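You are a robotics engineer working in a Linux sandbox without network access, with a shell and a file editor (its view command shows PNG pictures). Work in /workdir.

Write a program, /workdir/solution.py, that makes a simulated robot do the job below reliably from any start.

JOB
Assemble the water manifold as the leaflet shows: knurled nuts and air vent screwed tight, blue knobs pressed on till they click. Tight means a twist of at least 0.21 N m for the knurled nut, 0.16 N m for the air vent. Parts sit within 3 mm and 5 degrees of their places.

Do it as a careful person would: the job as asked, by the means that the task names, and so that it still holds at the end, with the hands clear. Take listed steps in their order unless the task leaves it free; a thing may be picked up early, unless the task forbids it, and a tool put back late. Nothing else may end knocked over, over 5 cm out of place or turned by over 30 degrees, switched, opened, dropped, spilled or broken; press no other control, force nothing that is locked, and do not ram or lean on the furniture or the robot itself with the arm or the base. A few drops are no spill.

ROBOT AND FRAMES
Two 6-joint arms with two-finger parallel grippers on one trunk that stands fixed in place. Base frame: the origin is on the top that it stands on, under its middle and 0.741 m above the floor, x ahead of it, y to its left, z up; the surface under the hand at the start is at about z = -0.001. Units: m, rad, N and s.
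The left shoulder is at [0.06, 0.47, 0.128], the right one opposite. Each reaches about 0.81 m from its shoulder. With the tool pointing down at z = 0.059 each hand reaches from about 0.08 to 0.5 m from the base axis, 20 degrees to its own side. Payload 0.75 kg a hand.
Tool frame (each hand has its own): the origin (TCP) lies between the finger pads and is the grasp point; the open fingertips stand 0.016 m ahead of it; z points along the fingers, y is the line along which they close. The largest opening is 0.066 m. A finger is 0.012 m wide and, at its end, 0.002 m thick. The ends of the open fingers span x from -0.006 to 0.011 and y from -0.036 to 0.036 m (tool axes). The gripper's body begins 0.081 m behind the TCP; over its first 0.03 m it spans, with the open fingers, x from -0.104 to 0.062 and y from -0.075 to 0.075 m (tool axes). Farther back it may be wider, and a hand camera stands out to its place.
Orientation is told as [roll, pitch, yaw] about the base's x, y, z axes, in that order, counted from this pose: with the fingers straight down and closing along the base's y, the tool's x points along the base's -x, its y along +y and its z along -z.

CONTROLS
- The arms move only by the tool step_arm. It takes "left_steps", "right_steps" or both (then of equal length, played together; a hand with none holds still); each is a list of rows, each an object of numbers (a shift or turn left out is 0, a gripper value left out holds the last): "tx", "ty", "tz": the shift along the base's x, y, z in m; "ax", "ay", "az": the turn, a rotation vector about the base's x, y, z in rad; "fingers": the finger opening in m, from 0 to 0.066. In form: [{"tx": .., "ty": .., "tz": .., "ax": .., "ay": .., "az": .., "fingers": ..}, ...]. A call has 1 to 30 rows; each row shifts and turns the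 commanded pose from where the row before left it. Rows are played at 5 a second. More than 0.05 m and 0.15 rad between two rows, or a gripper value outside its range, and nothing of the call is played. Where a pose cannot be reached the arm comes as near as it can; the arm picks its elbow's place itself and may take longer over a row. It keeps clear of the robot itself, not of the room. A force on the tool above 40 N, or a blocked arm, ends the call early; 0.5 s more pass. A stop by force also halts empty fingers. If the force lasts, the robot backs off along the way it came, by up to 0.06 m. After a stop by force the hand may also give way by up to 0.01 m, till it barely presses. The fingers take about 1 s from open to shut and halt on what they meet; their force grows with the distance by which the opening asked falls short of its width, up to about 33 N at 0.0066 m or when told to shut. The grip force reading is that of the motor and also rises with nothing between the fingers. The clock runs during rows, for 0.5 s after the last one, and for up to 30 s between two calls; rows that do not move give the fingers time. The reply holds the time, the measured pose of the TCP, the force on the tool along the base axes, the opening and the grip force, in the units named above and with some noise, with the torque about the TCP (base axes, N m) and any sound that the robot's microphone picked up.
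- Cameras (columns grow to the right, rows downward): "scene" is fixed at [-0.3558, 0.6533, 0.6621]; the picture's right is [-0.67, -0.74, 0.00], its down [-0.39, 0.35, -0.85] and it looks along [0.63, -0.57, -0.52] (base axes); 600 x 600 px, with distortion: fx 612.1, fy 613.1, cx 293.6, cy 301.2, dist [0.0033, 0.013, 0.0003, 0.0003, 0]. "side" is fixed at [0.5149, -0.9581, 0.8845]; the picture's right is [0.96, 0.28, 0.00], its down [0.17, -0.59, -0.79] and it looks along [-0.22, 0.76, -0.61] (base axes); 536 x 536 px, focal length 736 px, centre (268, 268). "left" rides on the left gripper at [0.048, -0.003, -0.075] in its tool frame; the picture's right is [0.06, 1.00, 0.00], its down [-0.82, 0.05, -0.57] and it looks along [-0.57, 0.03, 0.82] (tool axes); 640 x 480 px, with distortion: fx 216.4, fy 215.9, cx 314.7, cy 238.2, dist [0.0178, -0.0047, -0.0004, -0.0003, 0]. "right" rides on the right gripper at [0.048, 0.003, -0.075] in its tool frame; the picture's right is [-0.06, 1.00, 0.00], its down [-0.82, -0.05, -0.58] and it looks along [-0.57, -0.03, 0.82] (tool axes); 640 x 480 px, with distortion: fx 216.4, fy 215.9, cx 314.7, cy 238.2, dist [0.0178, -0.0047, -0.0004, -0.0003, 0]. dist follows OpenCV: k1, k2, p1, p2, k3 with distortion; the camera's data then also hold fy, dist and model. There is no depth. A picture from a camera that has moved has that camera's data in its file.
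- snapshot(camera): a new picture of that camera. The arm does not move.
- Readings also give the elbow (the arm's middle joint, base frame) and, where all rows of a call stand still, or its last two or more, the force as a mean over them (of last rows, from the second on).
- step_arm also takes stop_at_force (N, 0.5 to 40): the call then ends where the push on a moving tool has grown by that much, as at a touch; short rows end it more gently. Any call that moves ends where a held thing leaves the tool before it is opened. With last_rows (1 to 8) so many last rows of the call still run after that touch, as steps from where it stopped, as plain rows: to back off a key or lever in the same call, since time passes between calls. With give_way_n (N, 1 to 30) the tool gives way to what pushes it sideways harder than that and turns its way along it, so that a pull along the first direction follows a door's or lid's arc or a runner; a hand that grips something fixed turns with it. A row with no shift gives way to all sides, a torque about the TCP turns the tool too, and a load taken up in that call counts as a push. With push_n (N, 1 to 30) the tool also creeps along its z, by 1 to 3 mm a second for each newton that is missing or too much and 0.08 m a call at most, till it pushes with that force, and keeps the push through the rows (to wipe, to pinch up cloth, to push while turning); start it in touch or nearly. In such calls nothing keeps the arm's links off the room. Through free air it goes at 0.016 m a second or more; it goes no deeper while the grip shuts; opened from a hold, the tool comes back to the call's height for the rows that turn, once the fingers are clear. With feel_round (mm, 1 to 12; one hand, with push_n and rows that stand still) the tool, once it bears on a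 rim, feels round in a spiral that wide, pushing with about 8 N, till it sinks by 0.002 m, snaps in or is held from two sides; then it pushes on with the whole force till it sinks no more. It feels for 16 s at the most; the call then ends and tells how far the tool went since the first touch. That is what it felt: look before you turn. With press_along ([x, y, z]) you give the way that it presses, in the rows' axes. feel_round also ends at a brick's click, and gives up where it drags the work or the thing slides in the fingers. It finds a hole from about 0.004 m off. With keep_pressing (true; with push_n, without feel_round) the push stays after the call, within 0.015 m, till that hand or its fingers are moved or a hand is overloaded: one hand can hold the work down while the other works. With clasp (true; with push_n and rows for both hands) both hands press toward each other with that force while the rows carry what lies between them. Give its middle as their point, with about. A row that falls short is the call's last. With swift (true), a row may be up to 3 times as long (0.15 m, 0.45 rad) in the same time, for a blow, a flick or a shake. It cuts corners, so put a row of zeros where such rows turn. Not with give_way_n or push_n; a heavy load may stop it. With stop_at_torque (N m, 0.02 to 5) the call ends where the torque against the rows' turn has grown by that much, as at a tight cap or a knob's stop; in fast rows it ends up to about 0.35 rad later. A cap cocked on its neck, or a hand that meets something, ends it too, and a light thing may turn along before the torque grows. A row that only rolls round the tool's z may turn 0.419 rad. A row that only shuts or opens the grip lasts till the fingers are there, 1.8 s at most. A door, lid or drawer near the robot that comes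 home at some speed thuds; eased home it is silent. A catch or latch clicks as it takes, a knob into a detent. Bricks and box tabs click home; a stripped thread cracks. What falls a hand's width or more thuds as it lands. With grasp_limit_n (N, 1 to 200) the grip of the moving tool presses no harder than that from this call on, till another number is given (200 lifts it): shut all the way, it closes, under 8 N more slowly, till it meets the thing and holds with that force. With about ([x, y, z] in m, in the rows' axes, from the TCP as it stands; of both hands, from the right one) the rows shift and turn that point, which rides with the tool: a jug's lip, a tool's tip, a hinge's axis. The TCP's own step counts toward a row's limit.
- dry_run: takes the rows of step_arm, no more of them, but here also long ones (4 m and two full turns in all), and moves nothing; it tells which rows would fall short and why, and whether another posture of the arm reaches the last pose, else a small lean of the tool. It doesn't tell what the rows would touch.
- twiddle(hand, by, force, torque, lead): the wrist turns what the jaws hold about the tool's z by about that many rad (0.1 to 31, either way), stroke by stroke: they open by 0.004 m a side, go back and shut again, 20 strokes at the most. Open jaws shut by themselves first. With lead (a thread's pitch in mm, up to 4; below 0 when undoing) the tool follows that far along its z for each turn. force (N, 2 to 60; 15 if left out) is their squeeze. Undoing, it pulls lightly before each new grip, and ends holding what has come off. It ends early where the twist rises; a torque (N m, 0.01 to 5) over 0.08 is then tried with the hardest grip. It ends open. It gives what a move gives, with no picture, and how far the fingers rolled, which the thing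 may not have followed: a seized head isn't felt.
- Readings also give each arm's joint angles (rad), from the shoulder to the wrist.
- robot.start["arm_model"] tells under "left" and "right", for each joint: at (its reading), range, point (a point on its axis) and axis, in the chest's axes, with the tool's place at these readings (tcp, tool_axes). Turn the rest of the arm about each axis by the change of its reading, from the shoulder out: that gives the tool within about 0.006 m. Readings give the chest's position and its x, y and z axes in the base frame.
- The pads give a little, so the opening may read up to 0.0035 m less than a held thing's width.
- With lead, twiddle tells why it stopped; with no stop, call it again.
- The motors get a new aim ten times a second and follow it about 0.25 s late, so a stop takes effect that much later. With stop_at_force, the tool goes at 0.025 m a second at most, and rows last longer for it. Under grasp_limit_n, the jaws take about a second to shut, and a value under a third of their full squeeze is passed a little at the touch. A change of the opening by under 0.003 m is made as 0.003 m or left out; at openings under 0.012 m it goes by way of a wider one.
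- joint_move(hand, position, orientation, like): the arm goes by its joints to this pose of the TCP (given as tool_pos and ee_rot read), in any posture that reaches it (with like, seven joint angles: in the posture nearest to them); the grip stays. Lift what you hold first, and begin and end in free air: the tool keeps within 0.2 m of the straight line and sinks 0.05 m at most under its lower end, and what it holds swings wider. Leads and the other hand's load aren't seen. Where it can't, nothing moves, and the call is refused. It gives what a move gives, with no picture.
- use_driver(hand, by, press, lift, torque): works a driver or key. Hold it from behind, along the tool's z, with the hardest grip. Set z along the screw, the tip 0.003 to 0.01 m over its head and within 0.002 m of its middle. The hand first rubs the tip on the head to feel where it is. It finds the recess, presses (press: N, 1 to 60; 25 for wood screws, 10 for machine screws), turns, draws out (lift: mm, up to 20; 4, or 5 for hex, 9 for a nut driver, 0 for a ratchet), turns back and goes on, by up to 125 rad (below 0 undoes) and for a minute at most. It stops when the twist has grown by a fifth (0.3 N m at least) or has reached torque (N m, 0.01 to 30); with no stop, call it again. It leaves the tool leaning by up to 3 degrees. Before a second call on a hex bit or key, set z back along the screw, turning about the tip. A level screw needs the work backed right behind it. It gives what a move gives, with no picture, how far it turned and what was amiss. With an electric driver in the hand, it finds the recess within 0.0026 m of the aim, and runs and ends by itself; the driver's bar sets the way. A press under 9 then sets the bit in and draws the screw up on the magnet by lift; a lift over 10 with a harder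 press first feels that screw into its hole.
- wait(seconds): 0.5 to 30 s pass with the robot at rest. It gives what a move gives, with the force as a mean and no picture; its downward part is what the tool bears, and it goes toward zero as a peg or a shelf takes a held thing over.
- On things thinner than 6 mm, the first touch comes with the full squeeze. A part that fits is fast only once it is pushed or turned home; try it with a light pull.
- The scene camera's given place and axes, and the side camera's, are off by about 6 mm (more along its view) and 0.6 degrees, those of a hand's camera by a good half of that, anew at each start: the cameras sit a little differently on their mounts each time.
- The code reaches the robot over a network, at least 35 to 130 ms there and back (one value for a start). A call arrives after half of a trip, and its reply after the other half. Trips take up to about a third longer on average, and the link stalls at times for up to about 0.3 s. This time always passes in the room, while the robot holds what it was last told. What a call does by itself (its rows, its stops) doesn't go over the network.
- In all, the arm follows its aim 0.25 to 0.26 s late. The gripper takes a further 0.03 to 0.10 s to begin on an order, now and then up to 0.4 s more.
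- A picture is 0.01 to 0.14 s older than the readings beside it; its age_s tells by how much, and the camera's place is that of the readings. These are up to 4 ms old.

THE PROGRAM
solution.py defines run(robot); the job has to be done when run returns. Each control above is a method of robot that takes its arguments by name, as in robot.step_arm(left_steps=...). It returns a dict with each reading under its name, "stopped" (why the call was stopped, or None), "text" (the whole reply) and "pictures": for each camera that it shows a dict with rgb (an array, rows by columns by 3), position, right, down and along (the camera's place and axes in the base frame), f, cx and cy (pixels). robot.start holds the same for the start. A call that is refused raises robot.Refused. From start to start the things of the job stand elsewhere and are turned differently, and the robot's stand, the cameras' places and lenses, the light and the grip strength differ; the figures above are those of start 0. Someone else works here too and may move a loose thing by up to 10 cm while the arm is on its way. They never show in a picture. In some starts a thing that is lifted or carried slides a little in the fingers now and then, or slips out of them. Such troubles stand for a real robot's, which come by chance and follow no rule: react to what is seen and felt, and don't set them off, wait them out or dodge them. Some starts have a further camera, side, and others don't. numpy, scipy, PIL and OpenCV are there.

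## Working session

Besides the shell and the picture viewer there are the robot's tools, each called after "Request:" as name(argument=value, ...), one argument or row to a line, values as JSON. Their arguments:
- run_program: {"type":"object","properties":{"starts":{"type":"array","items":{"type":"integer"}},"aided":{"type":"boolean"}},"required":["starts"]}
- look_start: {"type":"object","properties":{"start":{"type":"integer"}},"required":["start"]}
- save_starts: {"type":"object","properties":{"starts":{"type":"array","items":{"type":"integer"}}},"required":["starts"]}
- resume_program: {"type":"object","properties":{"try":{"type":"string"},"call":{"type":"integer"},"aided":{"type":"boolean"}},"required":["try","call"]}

Start 0 reads:
time: 0.0
left_tool_pos: [0.311, 0.1708, 0.2431]
left_ee_rot: [0.01, 0.007, 0.0]
left_contact_force: [0.4, -0.4, 0.3]
left_wrist_torque: [0.0, 0.02, 0.03]
left_width: 0.0659
left_gripper_force: 0.0
left_joint angles: [0.873, 0.117, 0.0, 1.375, 0.0, 1.663, 0.871]
left_elbow: [0.12, 0.3979, 0.4191]
right_tool_pos: [0.35, -0.057, 0.2408]
right_ee_rot: [-0.014, 0.011, 0.0]
right_contact_force: [-2.4, -2.4, -1.1]
right_wrist_torque: [0.04, -0.07, -0.03]
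right_width: 0.0659
right_gripper_force: 0.1
right_joint angles: [0.958, 0.649, 0.0, 0.546, 0.0, 1.962, 0.958]
right_elbow: [0.192, -0.283, 0.3309]
chest position: [-0.0001, 0.0001, 0.128]
chest axes: [[1.0, 0.0, 0.0], [0.0, 1.0, 0.0], [0.0, 0.0, 1.0]]
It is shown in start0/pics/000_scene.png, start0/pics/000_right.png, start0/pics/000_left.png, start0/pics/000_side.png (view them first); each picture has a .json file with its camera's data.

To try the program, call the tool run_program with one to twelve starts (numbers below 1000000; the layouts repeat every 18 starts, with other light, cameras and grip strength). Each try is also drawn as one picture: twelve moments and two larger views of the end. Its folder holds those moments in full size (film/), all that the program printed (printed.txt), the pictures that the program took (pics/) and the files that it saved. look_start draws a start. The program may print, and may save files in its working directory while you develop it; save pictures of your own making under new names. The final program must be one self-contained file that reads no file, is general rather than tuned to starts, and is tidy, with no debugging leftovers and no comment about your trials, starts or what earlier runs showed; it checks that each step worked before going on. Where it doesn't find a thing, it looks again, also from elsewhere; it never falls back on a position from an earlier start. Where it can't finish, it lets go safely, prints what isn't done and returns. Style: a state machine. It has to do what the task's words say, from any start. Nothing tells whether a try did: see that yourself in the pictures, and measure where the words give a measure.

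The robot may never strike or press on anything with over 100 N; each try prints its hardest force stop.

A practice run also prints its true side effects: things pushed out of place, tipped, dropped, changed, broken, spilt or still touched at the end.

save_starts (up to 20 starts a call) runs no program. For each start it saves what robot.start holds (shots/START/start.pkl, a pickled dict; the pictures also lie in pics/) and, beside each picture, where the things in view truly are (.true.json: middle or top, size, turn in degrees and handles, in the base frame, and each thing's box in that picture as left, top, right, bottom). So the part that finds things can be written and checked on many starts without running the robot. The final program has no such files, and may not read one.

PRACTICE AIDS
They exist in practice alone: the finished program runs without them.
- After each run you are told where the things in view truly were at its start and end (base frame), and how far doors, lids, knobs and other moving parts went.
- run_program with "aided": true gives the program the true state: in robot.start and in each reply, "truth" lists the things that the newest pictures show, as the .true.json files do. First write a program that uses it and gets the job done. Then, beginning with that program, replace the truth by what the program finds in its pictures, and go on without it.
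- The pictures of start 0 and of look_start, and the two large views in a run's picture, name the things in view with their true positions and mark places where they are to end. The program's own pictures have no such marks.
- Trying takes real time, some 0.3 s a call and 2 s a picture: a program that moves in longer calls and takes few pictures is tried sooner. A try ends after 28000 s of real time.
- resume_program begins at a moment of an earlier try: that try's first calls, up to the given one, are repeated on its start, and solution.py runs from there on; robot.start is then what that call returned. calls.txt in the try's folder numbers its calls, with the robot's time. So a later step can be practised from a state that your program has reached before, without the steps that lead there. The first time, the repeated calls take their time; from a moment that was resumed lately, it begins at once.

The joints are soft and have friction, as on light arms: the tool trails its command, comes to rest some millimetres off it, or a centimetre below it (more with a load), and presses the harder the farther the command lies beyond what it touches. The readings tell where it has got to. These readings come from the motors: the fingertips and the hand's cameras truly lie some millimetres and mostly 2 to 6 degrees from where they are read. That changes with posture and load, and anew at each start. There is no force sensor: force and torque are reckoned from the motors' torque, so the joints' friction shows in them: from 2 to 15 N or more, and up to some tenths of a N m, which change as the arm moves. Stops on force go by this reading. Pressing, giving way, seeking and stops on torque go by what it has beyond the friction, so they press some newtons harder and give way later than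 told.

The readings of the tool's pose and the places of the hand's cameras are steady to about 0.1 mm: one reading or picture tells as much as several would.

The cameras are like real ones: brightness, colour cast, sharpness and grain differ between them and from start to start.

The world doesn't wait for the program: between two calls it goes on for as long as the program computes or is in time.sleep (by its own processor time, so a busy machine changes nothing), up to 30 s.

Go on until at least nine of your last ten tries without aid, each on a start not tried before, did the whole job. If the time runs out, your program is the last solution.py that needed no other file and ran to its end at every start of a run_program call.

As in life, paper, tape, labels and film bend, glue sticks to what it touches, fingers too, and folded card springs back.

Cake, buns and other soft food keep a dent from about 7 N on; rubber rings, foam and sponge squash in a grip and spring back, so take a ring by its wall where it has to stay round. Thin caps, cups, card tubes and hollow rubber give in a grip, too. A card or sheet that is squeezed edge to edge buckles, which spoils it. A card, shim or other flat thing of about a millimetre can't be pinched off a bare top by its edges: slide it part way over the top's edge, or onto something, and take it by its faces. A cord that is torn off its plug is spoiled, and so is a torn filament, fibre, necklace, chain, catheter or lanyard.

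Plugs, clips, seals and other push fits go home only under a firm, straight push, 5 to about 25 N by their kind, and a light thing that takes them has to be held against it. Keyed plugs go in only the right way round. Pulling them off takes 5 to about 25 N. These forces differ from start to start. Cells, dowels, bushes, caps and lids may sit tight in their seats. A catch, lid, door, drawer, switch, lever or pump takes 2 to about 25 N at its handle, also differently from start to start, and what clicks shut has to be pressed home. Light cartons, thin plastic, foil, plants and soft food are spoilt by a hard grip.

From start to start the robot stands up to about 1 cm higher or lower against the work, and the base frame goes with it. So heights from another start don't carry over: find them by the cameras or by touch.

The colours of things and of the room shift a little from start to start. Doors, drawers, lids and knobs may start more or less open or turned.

```bash
cd /workdir; ls -laR . | head -60; nproc; free -g; python3 -c "import cv2,scipy,numpy;print(cv2.__version__,scipy.__version__,numpy.__version__)"; python3 --version
```

```text
.:
total 16
drwxr-xr-x  4 agent agent 4096 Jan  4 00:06 .
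drwxr-xr-x 22 root  root  4096 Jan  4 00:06 ..
drwxr-xr-x  2 agent agent 4096 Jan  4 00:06 pics
drwxr-xr-x  3 agent agent 4096 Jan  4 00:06 start0

./pics:
total 8
drwxr-xr-x 2 agent agent 4096 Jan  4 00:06 .
drwxr-xr-x 4 agent agent 4096 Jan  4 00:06 ..

./start0:
total 12
drwxr-xr-x 3 agent agent 4096 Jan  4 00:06 .
drwxr-xr-x 4 agent agent 4096 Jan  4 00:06 ..
drwxr-xr-x 2 agent agent 4096 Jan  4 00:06 pics

./start0/pics:
total 1900
drwxr-xr-x 2 agent agent   4096 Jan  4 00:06 .
drwxr-xr-x 3 agent agent   4096 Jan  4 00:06 ..
-rw-r--r-- 1 agent agent    277 Jan  1  1970 000_left.json
-rw-r--r-- 1 agent agent 498082 Jan  1  1970 000_left.png
-rw-r--r-- 1 agent agent    279 Jan  1  1970 000_right.json
-rw-r--r-- 1 agent agent 388191 Jan  1  1970 000_right.png
-rw-r--r-- 1 agent agent    276 Jan  1  1970 000_scene.json
-rw-r--r-- 1 agent agent 511860 Jan  1  1970 000_scene.png
-rw-r--r-- 1 agent agent    196 Jan  1  1970 000_side.json
-rw-r--r-- 1 agent agent 519264 Jan  1  1970 000_side.png
2
               total        used        free      shared  buff/cache   available
Mem:               3           0           3           0           0           3
Swap:              0           0           0
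4.12.0 1.16.1 2.3.5
Python 3.13.15
```

View /workdir/start0/pics/000_scene.png

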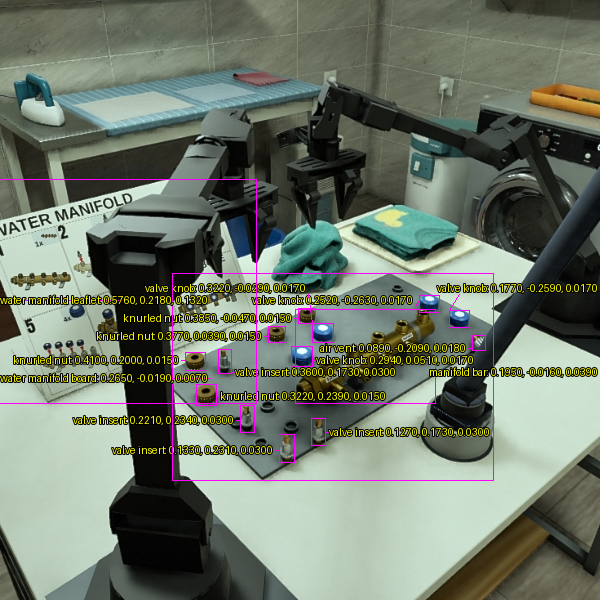

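View /workdir/start0/pics/000_right.png

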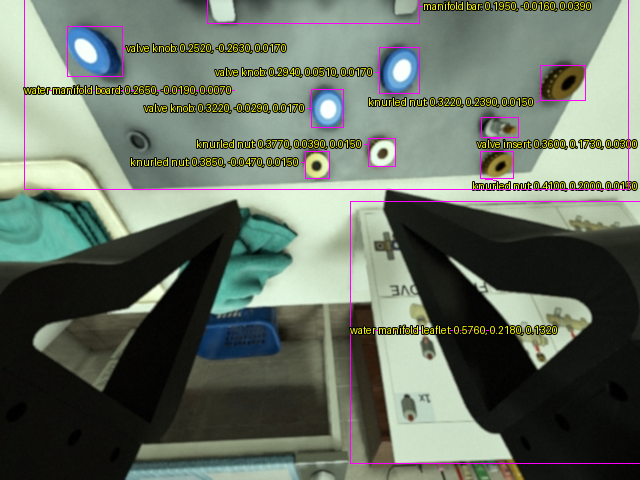

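View /workdir/start0/pics/000_left.png

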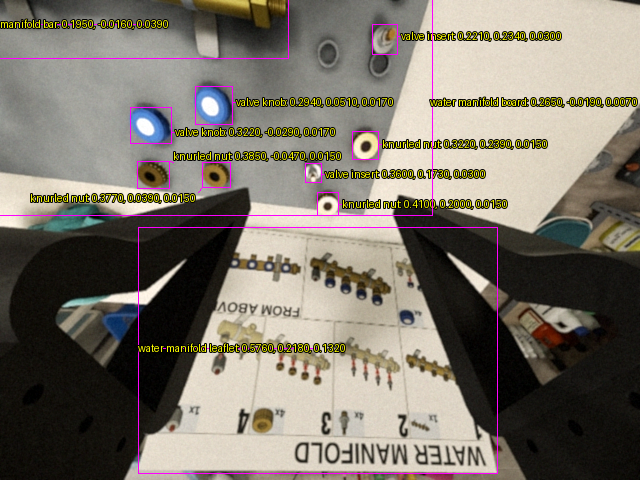

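View /workdir/start0/pics/000_side.png

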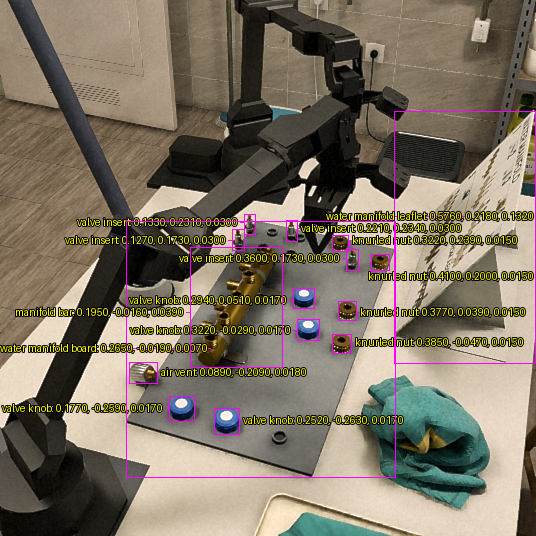

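Request:
save_starts(
  starts=[0,1,2,3,4,5,6,7,8,9,10,11,12,13,14,15,16,17],
)

```text
shots/0: start.pkl, pics/000_scene.true.json, pics/000_right.true.json, pics/000_left.true.json, pics/000_side.true.json
shots/1: start.pkl, pics/000_scene.true.json, pics/000_right.true.json, pics/000_left.true.json, pics/000_side.true.json
shots/2: start.pkl, pics/000_scene.true.json, pics/000_right.true.json, pics/000_left.true.json, pics/000_side.true.json
shots/3: start.pkl, pics/000_scene.true.json, pics/000_right.true.json, pics/000_left.true.json, pics/000_side.true.json
shots/4: start.pkl, pics/000_scene.true.json, pics/000_right.true.json, pics/000_left.true.json, pics/000_side.true.json
shots/5: start.pkl, pics/000_scene.true.json, pics/000_right.true.json, pics/000_left.true.json, pics/000_side.true.json
shots/6: start.pkl, pics/000_scene.true.json, pics/000_right.true.json, pics/000_left.true.json, pics/000_side.true.json
shots/7: start.pkl, pics/000_scene.true.json, pics/000_right.true.json, pics/000_left.true.json, pics/000_side.true.json
shots/8: start.pkl, pics/000_scene.true.json, pics/000_right.true.json, pics/000_left.true.json, pics/000_side.true.json
shots/9: start.pkl, pics/000_scene.true.json, pics/000_right.true.json, pics/000_left.true.json, pics/000_side.true.json
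shots/10: start.pkl, pics/000_scene.true.json, pics/000_right.true.json, pics/000_left.true.json, pics/000_side.true.json
shots/11: start.pkl, pics/000_scene.true.json, pics/000_right.true.json, pics/000_left.true.json, pics/000_side.true.json
shots/12: start.pkl, pics/000_scene.true.json, pics/000_right.true.json, pics/000_left.true.json, pics/000_side.true.json
shots/13: start.pkl, pics/000_scene.true.json, pics/000_right.true.json, pics/000_left.true.json, pics/000_side.true.json
shots/14: start.pkl, pics/000_scene.true.json, pics/000_right.true.json, pics/000_left.true.json, pics/000_side.true.json
shots/15: start.pkl, pics/000_scene.true.json, pics/000_right.true.json, pics/000_left.true.json, pics/000_side.true.json
shots/16: start.pkl, pics/000_scene.true.json, pics/000_right.true.json, pics/000_left.true.json, pics/000_side.true.json
shots/17: start.pkl, pics/000_scene.true.json, pics/000_right.true.json, pics/000_left.true.json, pics/000_side.true.json
```

```bash
cd /workdir; cat start0/pics/*.json
```

```text
{"position": [0.2641, 0.1674, 0.317], "right": [-0.0595, 0.9982, 0.0103], "down": [0.8208, 0.0431, 0.5696], "along": [0.5681, 0.0424, -0.8219], "f": 216.4, "cx": 314.7, "cy": 238.2, "fy": 215.9, "dist": [0.0178, -0.0047, -0.0004, -0.0003, 0], "model": "radial", "age_s": 0.069}{"position": [0.3028, -0.0526, 0.316], "right": [0.0591, 0.9981, -0.0154], "down": [0.8222, -0.0399, 0.568], "along": [0.5662, -0.0463, -0.8229], "f": 216.4, "cx": 314.7, "cy": 238.2, "fy": 215.9, "dist": [0.0178, -0.0047, -0.0004, -0.0003, 0], "model": "radial", "age_s": 0.077}{"position": [-0.3558, 0.6533, 0.6621], "right": [-0.6717, -0.7408, 0.0], "down": [-0.3856, 0.3496, -0.8539], "along": [0.6326, -0.5735, -0.5205], "f": 612.1, "cx": 293.6, "cy": 301.2, "fy": 613.1, "dist": [0.0033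, 0.013, 0.0003, 0.0003, 0], "model": "radial", "age_s": 0.079}{"position": [0.5149, -0.9581, 0.8845], "right": [0.9609, 0.2768, 0.0], "down": [0.1703, -0.591, -0.7885], "along": [-0.2183, 0.7577, -0.615], "f": 736.3, "cx": 268.0, "cy": 268.0, "age_s": 0.091}
```

```bash
cd /workdir; cat shots/0/pics/000_scene.true.json; echo; ls shots/0/pics; python3 -c "
import pickle
s=pickle.load(open('shots/0/start.pkl','rb'))
for k,v in s.items():
    if k=='pictures':
        for c,p in v.items(): print(c,{a:(b if a!='rgb' else b.shape) for a,b in p.items()})
    else: print(k,repr(v))
"
```

```text
{"time_s": 0.0, "things": [{"name": "valve insert", "centre": [0.127, 0.173, 0.03], "size": [0.022, 0.022, 0.046], "yaw": 109.0, "tilt": 0, "foot_top_z": [0.007, 0.053], "box": [311, 418, 325, 445]}, {"name": "valve insert", "centre": [0.133, 0.231, 0.03], "size": [0.022, 0.022, 0.046], "yaw": 121.0, "tilt": 0, "foot_top_z": [0.007, 0.053], "box": [279, 434, 294, 462]}, {"name": "valve insert", "centre": [0.221, 0.234, 0.03], "size": [0.022, 0.022, 0.046], "yaw": 24.0, "tilt": 0, "foot_top_z": [0.007, 0.053], "box": [240, 405, 254, 432]}, {"name": "valve insert", "centre": [0.36, 0.173, 0.03], "size": [0.022, 0.022, 0.046], "yaw": -142.0, "tilt": 0, "foot_top_z": [0.007, 0.053], "box": [218, 349, 231, 373]}, {"name": "knurled nut", "centre": [0.322, 0.239, 0.015], "size": [0.032, 0.032, 0.016], "yaw": -83.0, "tilt": 0, "foot_top_z": [0.007, 0.023], "box": [196, 384, 216, 405]}, {"name": "valve knob", "centre": [0.177, -0.259, 0.017], "size": [0.038, 0.038, 0.019], "yaw": -93.0, "tilt": 0, "foot_top_z": [0.007, 0.026], "box": [449, 310, 469, 327]}, {"name": "knurled nut", "centre": [0.377, 0.039, 0.015], "size": [0.032, 0.032, 0.016], "yaw": -35.0, "tilt": 0, "foot_top_z": [0.007, 0.023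], "box": [268, 326, 285, 342]}, {"name": "valve knob", "centre": [0.252, -0.263, 0.017], "size": [0.038, 0.038, 0.019], "yaw": -93.0, "tilt": 0, "foot_top_z": [0.007, 0.026], "box": [419, 295, 439, 312]}, {"name": "knurled nut", "centre": [0.41, 0.2, 0.015], "size": [0.032, 0.032, 0.016], "yaw": 103.0, "tilt": 0, "foot_top_z": [0.007, 0.023], "box": [185, 352, 205, 370]}, {"name": "valve knob", "centre": [0.294, 0.051, 0.017], "size": [0.038, 0.038, 0.019], "yaw": 16.0, "tilt": 0, "foot_top_z": [0.007, 0.026], "box": [291, 346, 312, 366]}, {"name": "knurled nut", "centre": [0.385, -0.047, 0.015], "size": [0.032, 0.032, 0.016], "yaw": 39.0, "tilt": 0, "foot_top_z": [0.007, 0.023], "box": [298, 308, 315, 323]}, {"name": "valve knob", "centre": [0.322, -0.029, 0.017], "size": [0.038, 0.038, 0.019], "yaw": 38.0, "tilt": 0, "foot_top_z": [0.007, 0.026], "box": [312, 323, 333, 342]}, {"name": "air vent", "centre": [0.089, -0.209, 0.018], "size": [0.03, 0.03, 0.053], "yaw": -160.0, "tilt": 108, "foot_top_z": [-0.007, 0.043], "box": [472, 335, 485, 350]}, {"name": "water manifold board", "centre": [0.265, -0.019, 0.007], "size": [0.58, 0.3, 0.016], "yaw": -93.0, "tilt": 0, "foot_top_z": [-0.001, 0.015], "box": [172, 273, 493, 480]}, {"name": "manifold bar", "centre": [0.195, -0.016, 0.039], "size": [0.308, 0.1, 0.064], "yaw": -93.0, "tilt": 0, "foot_top_z": [0.007, 0.071], "box": [295, 309, 435, 403]}, {"name": "water manifold leaflet", "centre": [0.576, 0.218, 0.132], "size": [0.42, 0.193, 0.265], "yaw": -94.0, "tilt": 0, "foot_top_z": [-0.001, 0.265], "box": [-13, 179, 256, 403]}]}
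000_left.json
000_left.png
000_left.true.json
000_right.json
000_right.png
000_right.true.json
000_scene.json
000_scene.png
000_scene.true.json
000_side.json
000_side.png
000_side.true.json
stopped None
text 'time: 0.0\nleft_tool_pos: [0.311, 0.1708, 0.2431]\nleft_ee_rot: [0.01, 0.007, 0.0]\nleft_contact_force: [0.4, -0.4, 0.3]\nleft_wrist_torque: [0.0, 0.02, 0.03]\nleft_width: 0.0659\nleft_gripper_force: 0.0\nleft_joint angles: [0.873, 0.117, 0.0, 1.375, 0.0, 1.663, 0.871]\nleft_elbow: [0.12, 0.3979, 0.4191]\nright_tool_pos: [0.35, -0.057, 0.2408]\nright_ee_rot: [-0.014, 0.011, 0.0]\nright_contact_force: [-2.4, -2.4, -1.1]\nright_wrist_torque: [0.04, -0.07, -0.03]\nright_width: 0.0659\nright_gripper_force: 0.1\nright_joint angles: [0.958, 0.649, 0.0, 0.546, 0.0, 1.962, 0.958]\nright_elbow: [0.192, -0.283, 0.3309]\nchest position: [-0.0001, 0.0001, 0.128]\nchest axes: [[1.0, 0.0, 0.0], [0.0, 1.0, 0.0], [0.0, 0.0, 1.0]]'
time 0.0
left_tool_pos [0.311, 0.1708, 0.2431]
left_ee_rot [0.01, 0.007, 0.0]
left_contact_force [0.4, -0.4, 0.3]
left_wrist_torque [0.0, 0.02, 0.03]
left_width 0.0659
left_gripper_force 0.0
left_joint angles [0.873, 0.117, 0.0, 1.375, 0.0, 1.663, 0.871]
left_elbow [0.12, 0.3979, 0.4191]
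right_tool_pos [0.35, -0.057, 0.2408]
right_ee_rot [-0.014, 0.011, 0.0]
right_contact_force [-2.4, -2.4, -1.1]
right_wrist_torque [0.04, -0.07, -0.03]
right_width 0.0659
right_gripper_force 0.1
right_joint angles [0.958, 0.649, 0.0, 0.546, 0.0, 1.962, 0.958]
right_elbow [0.192, -0.283, 0.3309]
chest position [-0.0001, 0.0001, 0.128]
chest axes [[1.0, 0.0, 0.0], [0.0, 1.0, 0.0], [0.0, 0.0, 1.0]]
scene {'position': array([-0.3558,  0.6533,  0.6621]), 'right': array([-0.6717, -0.7408,  0.    ]), 'down': array([-0.3856,  0.3496, -0.8539]), 'along': array([ 0.6326, -0.5735, -0.5205]), 'f': 612.1, 'cx': 293.6, 'cy': 301.2, 'fy': 613.1, 'dist': array([0.0033, 0.013 , 0.0003, 0.0003, 0.    ]), 'model': 'radial', 'age_s': 0.079, 'rgb': (600, 600, 3)}
right {'position': array([ 0.3028, -0.0526,  0.316 ]), 'right': array([ 0.0591,  0.9981, -0.0154]), 'down': array([ 0.8222, -0.0399,  0.568 ]), 'along': array([ 0.5662, -0.0463, -0.8229]), 'f': 216.4, 'cx': 314.7, 'cy': 238.2, 'fy': 215.9, 'dist': array([ 0.0178, -0.0047, -0.0004, -0.0003,  0.    ]), 'model': 'radial', 'age_s': 0.077, 'rgb': (480, 640, 3)}
left {'position': array([0.2641, 0.1674, 0.317 ]), 'right': array([-0.0595,  0.9982,  0.0103]), 'down': array([0.8208, 0.0431, 0.5696]), 'along': array([ 0.5681,  0.0424, -0.8219]), 'f': 216.4, 'cx': 314.7, 'cy': 238.2, 'fy': 215.9, 'dist': array([ 0.0178, -0.0047, -0.0004, -0.0003,  0.    ]), 'model': 'radial', 'age_s': 0.069, 'rgb': (480, 640, 3)}
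side {'position': array([ 0.5149, -0.9581,  0.8845]), 'right': array([0.9609, 0.2768, 0.    ]), 'down': array([ 0.1703, -0.591 , -0.7885]), 'along': array([-0.2183,  0.7577, -0.615 ]), 'f': 736.3, 'cx': 268.0, 'cy': 268.0, 'age_s': 0.091, 'rgb': (536, 536, 3)}
arm_model {'left': {'at': [0.87301, 0.11641, 0.0, 1.37549, -0.0007, 1.66312, 0.87179], 'range': [[-3.05433, 3.05433], [-1.81514, 1.22173], [0.0, 0.0], [0.03491, 3.10669], [-3.05433, 3.05433], [-1.8326, 2.19911], [-3.05433, 3.05433]], 'point': [[0.06, 0.47, -0.048], [0.06, 0.47, 0.0], [0.06, 0.47, 0.0], [0.1204, 0.398, 0.2911], [0.2485, 0.2452, 0.3069], [0.3125, 0.1688, 0.3147], [0.3117, 0.1699, 0.21]], 'axis': [[0.0, 0.0, -1.0], [0.7663, 0.6425, 0.0], [0.0, 0.0, 0.0], [0.7663, 0.6425, 0.0], [-0.6405, 0.7639, -0.0788], [0.7663, 0.6425, 0.0007], [0.0081, -0.0107, 0.9999]], 'slides': [False, False, False, False, False, False, False], 'tcp': [0.311, 0.1709, 0.115], 'tool_axes': [[-1.0, 0.0004, 0.0073], [0.0005, 0.9999, 0.0107], [-0.0073, 0.0107, -0.9999]]}, 'right': {'at': [0.95819, 0.64979, 0.0, 0.54699, 0.00052, 1.96245, 0.95731], 'range': [[-3.05433, 3.05433], [-1.81514, 1.22173], [0.0, 0.0], [0.03491, 3.10669], [-3.05433, 3.05433], [-1.8326, 2.19911], [-3.05433, 3.05433]], 'point': [[0.06, -0.47, -0.048], [0.06, -0.47, 0.0], [0.06, -0.47, 0.0], [0.1916, -0.2827, 0.2029], [0.2987, -0.1304, 0.2759], [0.3522, -0.0542, 0.3125], [0.3511, -0.0557, 0.2077]], 'axis': [[0.0, 0.0, 1.0], [-0.8182, 0.575, 0.0], [0.0, 0.0, 0.0], [-0.8182, 0.575, 0.0], [0.5352, 0.7616, 0.3654], [-0.8183, 0.5748, 0.0005], [-0.0105, -0.0141, -0.9998]], 'slides': [False, False, False, False, False, False, False], 'tcp': [0.3502, -0.057, 0.1128], 'tool_axes': [[-1.0, -0.0002, 0.0097], [-0.0004, 0.9999, -0.0141], [-0.0097, -0.0141, -0.9999]]}}
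```

```bash
cd /workdir; cat > layouts.py <<'E'
import json,glob,pickle,numpy as np,cv2
def truth(s):
    out=[]
    for f in sorted(glob.glob(f'shots/{s}/pics/*.true.json')):
        for t in json.load(open(f))['things']:
            if not any(o['name']==t['name'] and o['centre']==t['centre'] for o in out): out.append(t)
    return out
if __name__=='__main__':
  for s in range(18):
    T=truth(s)
    st=pickle.load(open(f'shots/{s}/start.pkl','rb'))
    print('==',s,st['left_tool_pos'],st['right_tool_pos'],st['pictures']['scene']['position'],st['pictures']['scene']['f'],st['pictures']['side']['position'],st['pictures']['left']['f'], st['pictures']['scene']['rgb'].shape)
    for n in sorted(set(t['name'] for t in T)):
        print('  ',n,[(t['centre'],t['yaw'],t['tilt']) if n in('air vent','manifold bar','water manifold board','water manifold leaflet') else t['centre'][:2] for t in T if t['name']==n], set(tuple(t['size']) for t in T if t['name']==n))
E
python3 layouts.py
```

```text
== 0 [0.311, 0.1708, 0.2431] [0.35, -0.057, 0.2408] [-0.3558  0.6533  0.6621] 612.1 [ 0.5149 -0.9581  0.8845] 216.4 (600, 600, 3)
   air vent [([0.089, -0.209, 0.018], -160.0, 108)] {(0.03, 0.03, 0.053)}
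   knurled nut [[0.322, 0.239], [0.377, 0.039], [0.41, 0.2], [0.385, -0.047]] {(0.032, 0.032, 0.016)}
   manifold bar [([0.195, -0.016, 0.039], -93.0, 0)] {(0.308, 0.1, 0.064)}
   valve insert [[0.127, 0.173], [0.133, 0.231], [0.221, 0.234], [0.36, 0.173]] {(0.022, 0.022, 0.046)}
   valve knob [[0.177, -0.259], [0.252, -0.263], [0.294, 0.051], [0.322, -0.029]] {(0.038, 0.038, 0.019)}
   water manifold board [([0.265, -0.019, 0.007], -93.0, 0)] {(0.58, 0.3, 0.016)}
   water manifold leaflet [([0.576, 0.218, 0.132], -94.0, 0)] {(0.42, 0.193, 0.265)}
== 1 [0.3261, 0.1394, 0.2343] [0.336, -0.1116, 0.2334] [-0.2351 -0.3735  0.8705] 681.1 [0.923  0.0602 0.6529] 216.4 (600, 600, 3)
   air vent [([0.193, -0.177, 0.014], 129.0, 90)] {(0.03, 0.03, 0.053)}
   knurled nut [[0.111, 0.23], [0.368, -0.026], [0.4, 0.216], [0.382, 0.085]] {(0.032, 0.032, 0.016)}Traceback (most recent call last):
  File "/workdir/layouts.py", line 14, in <module>
    print('  ',n,[(t['centre'],t['yaw'],t['tilt']) if n in('air vent','manifold bar','water manifold board','water manifold leaflet') else t['centre'][:2] for t in T if t['name']==n], set(tuple(t['size']) for t in T if t['name']==n))
                                                                                                                                                                                        ~~~^^^^^^^^^^^^^^^^^^^^^^^^^^^^^^^^^^^^^^^^^^^^^
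  File "/workdir/layouts.py", line 14, in <genexpr>
    print('  ',n,[(t['centre'],t['yaw'],t['tilt']) if n in('air vent','manifold bar','water manifold board','water manifold leaflet') else t['centre'][:2] for t in T if t['name']==n], set(tuple(t['size']) for t in T if t['name']==n))
                                                                                                                                                                                                  ~^^^^^^^^
KeyError: 'size'
```

```bash
cd /workdir; mkdir -p v; python3 -c "
import cv2,numpy as np
for cam in ['scene','side']:
  for k in range(2):
    ims=[cv2.resize(cv2.imread(f'shots/{s}/pics/000_{cam}.png'),(600,600)) for s in range(k*9,k*9+9)]
    cv2.imwrite(f'v/{cam}{k}.png',np.vstack([np.hstack(ims[i*3:i*3+3]) for i in range(3)]))
"
```

```text
(no output)
```

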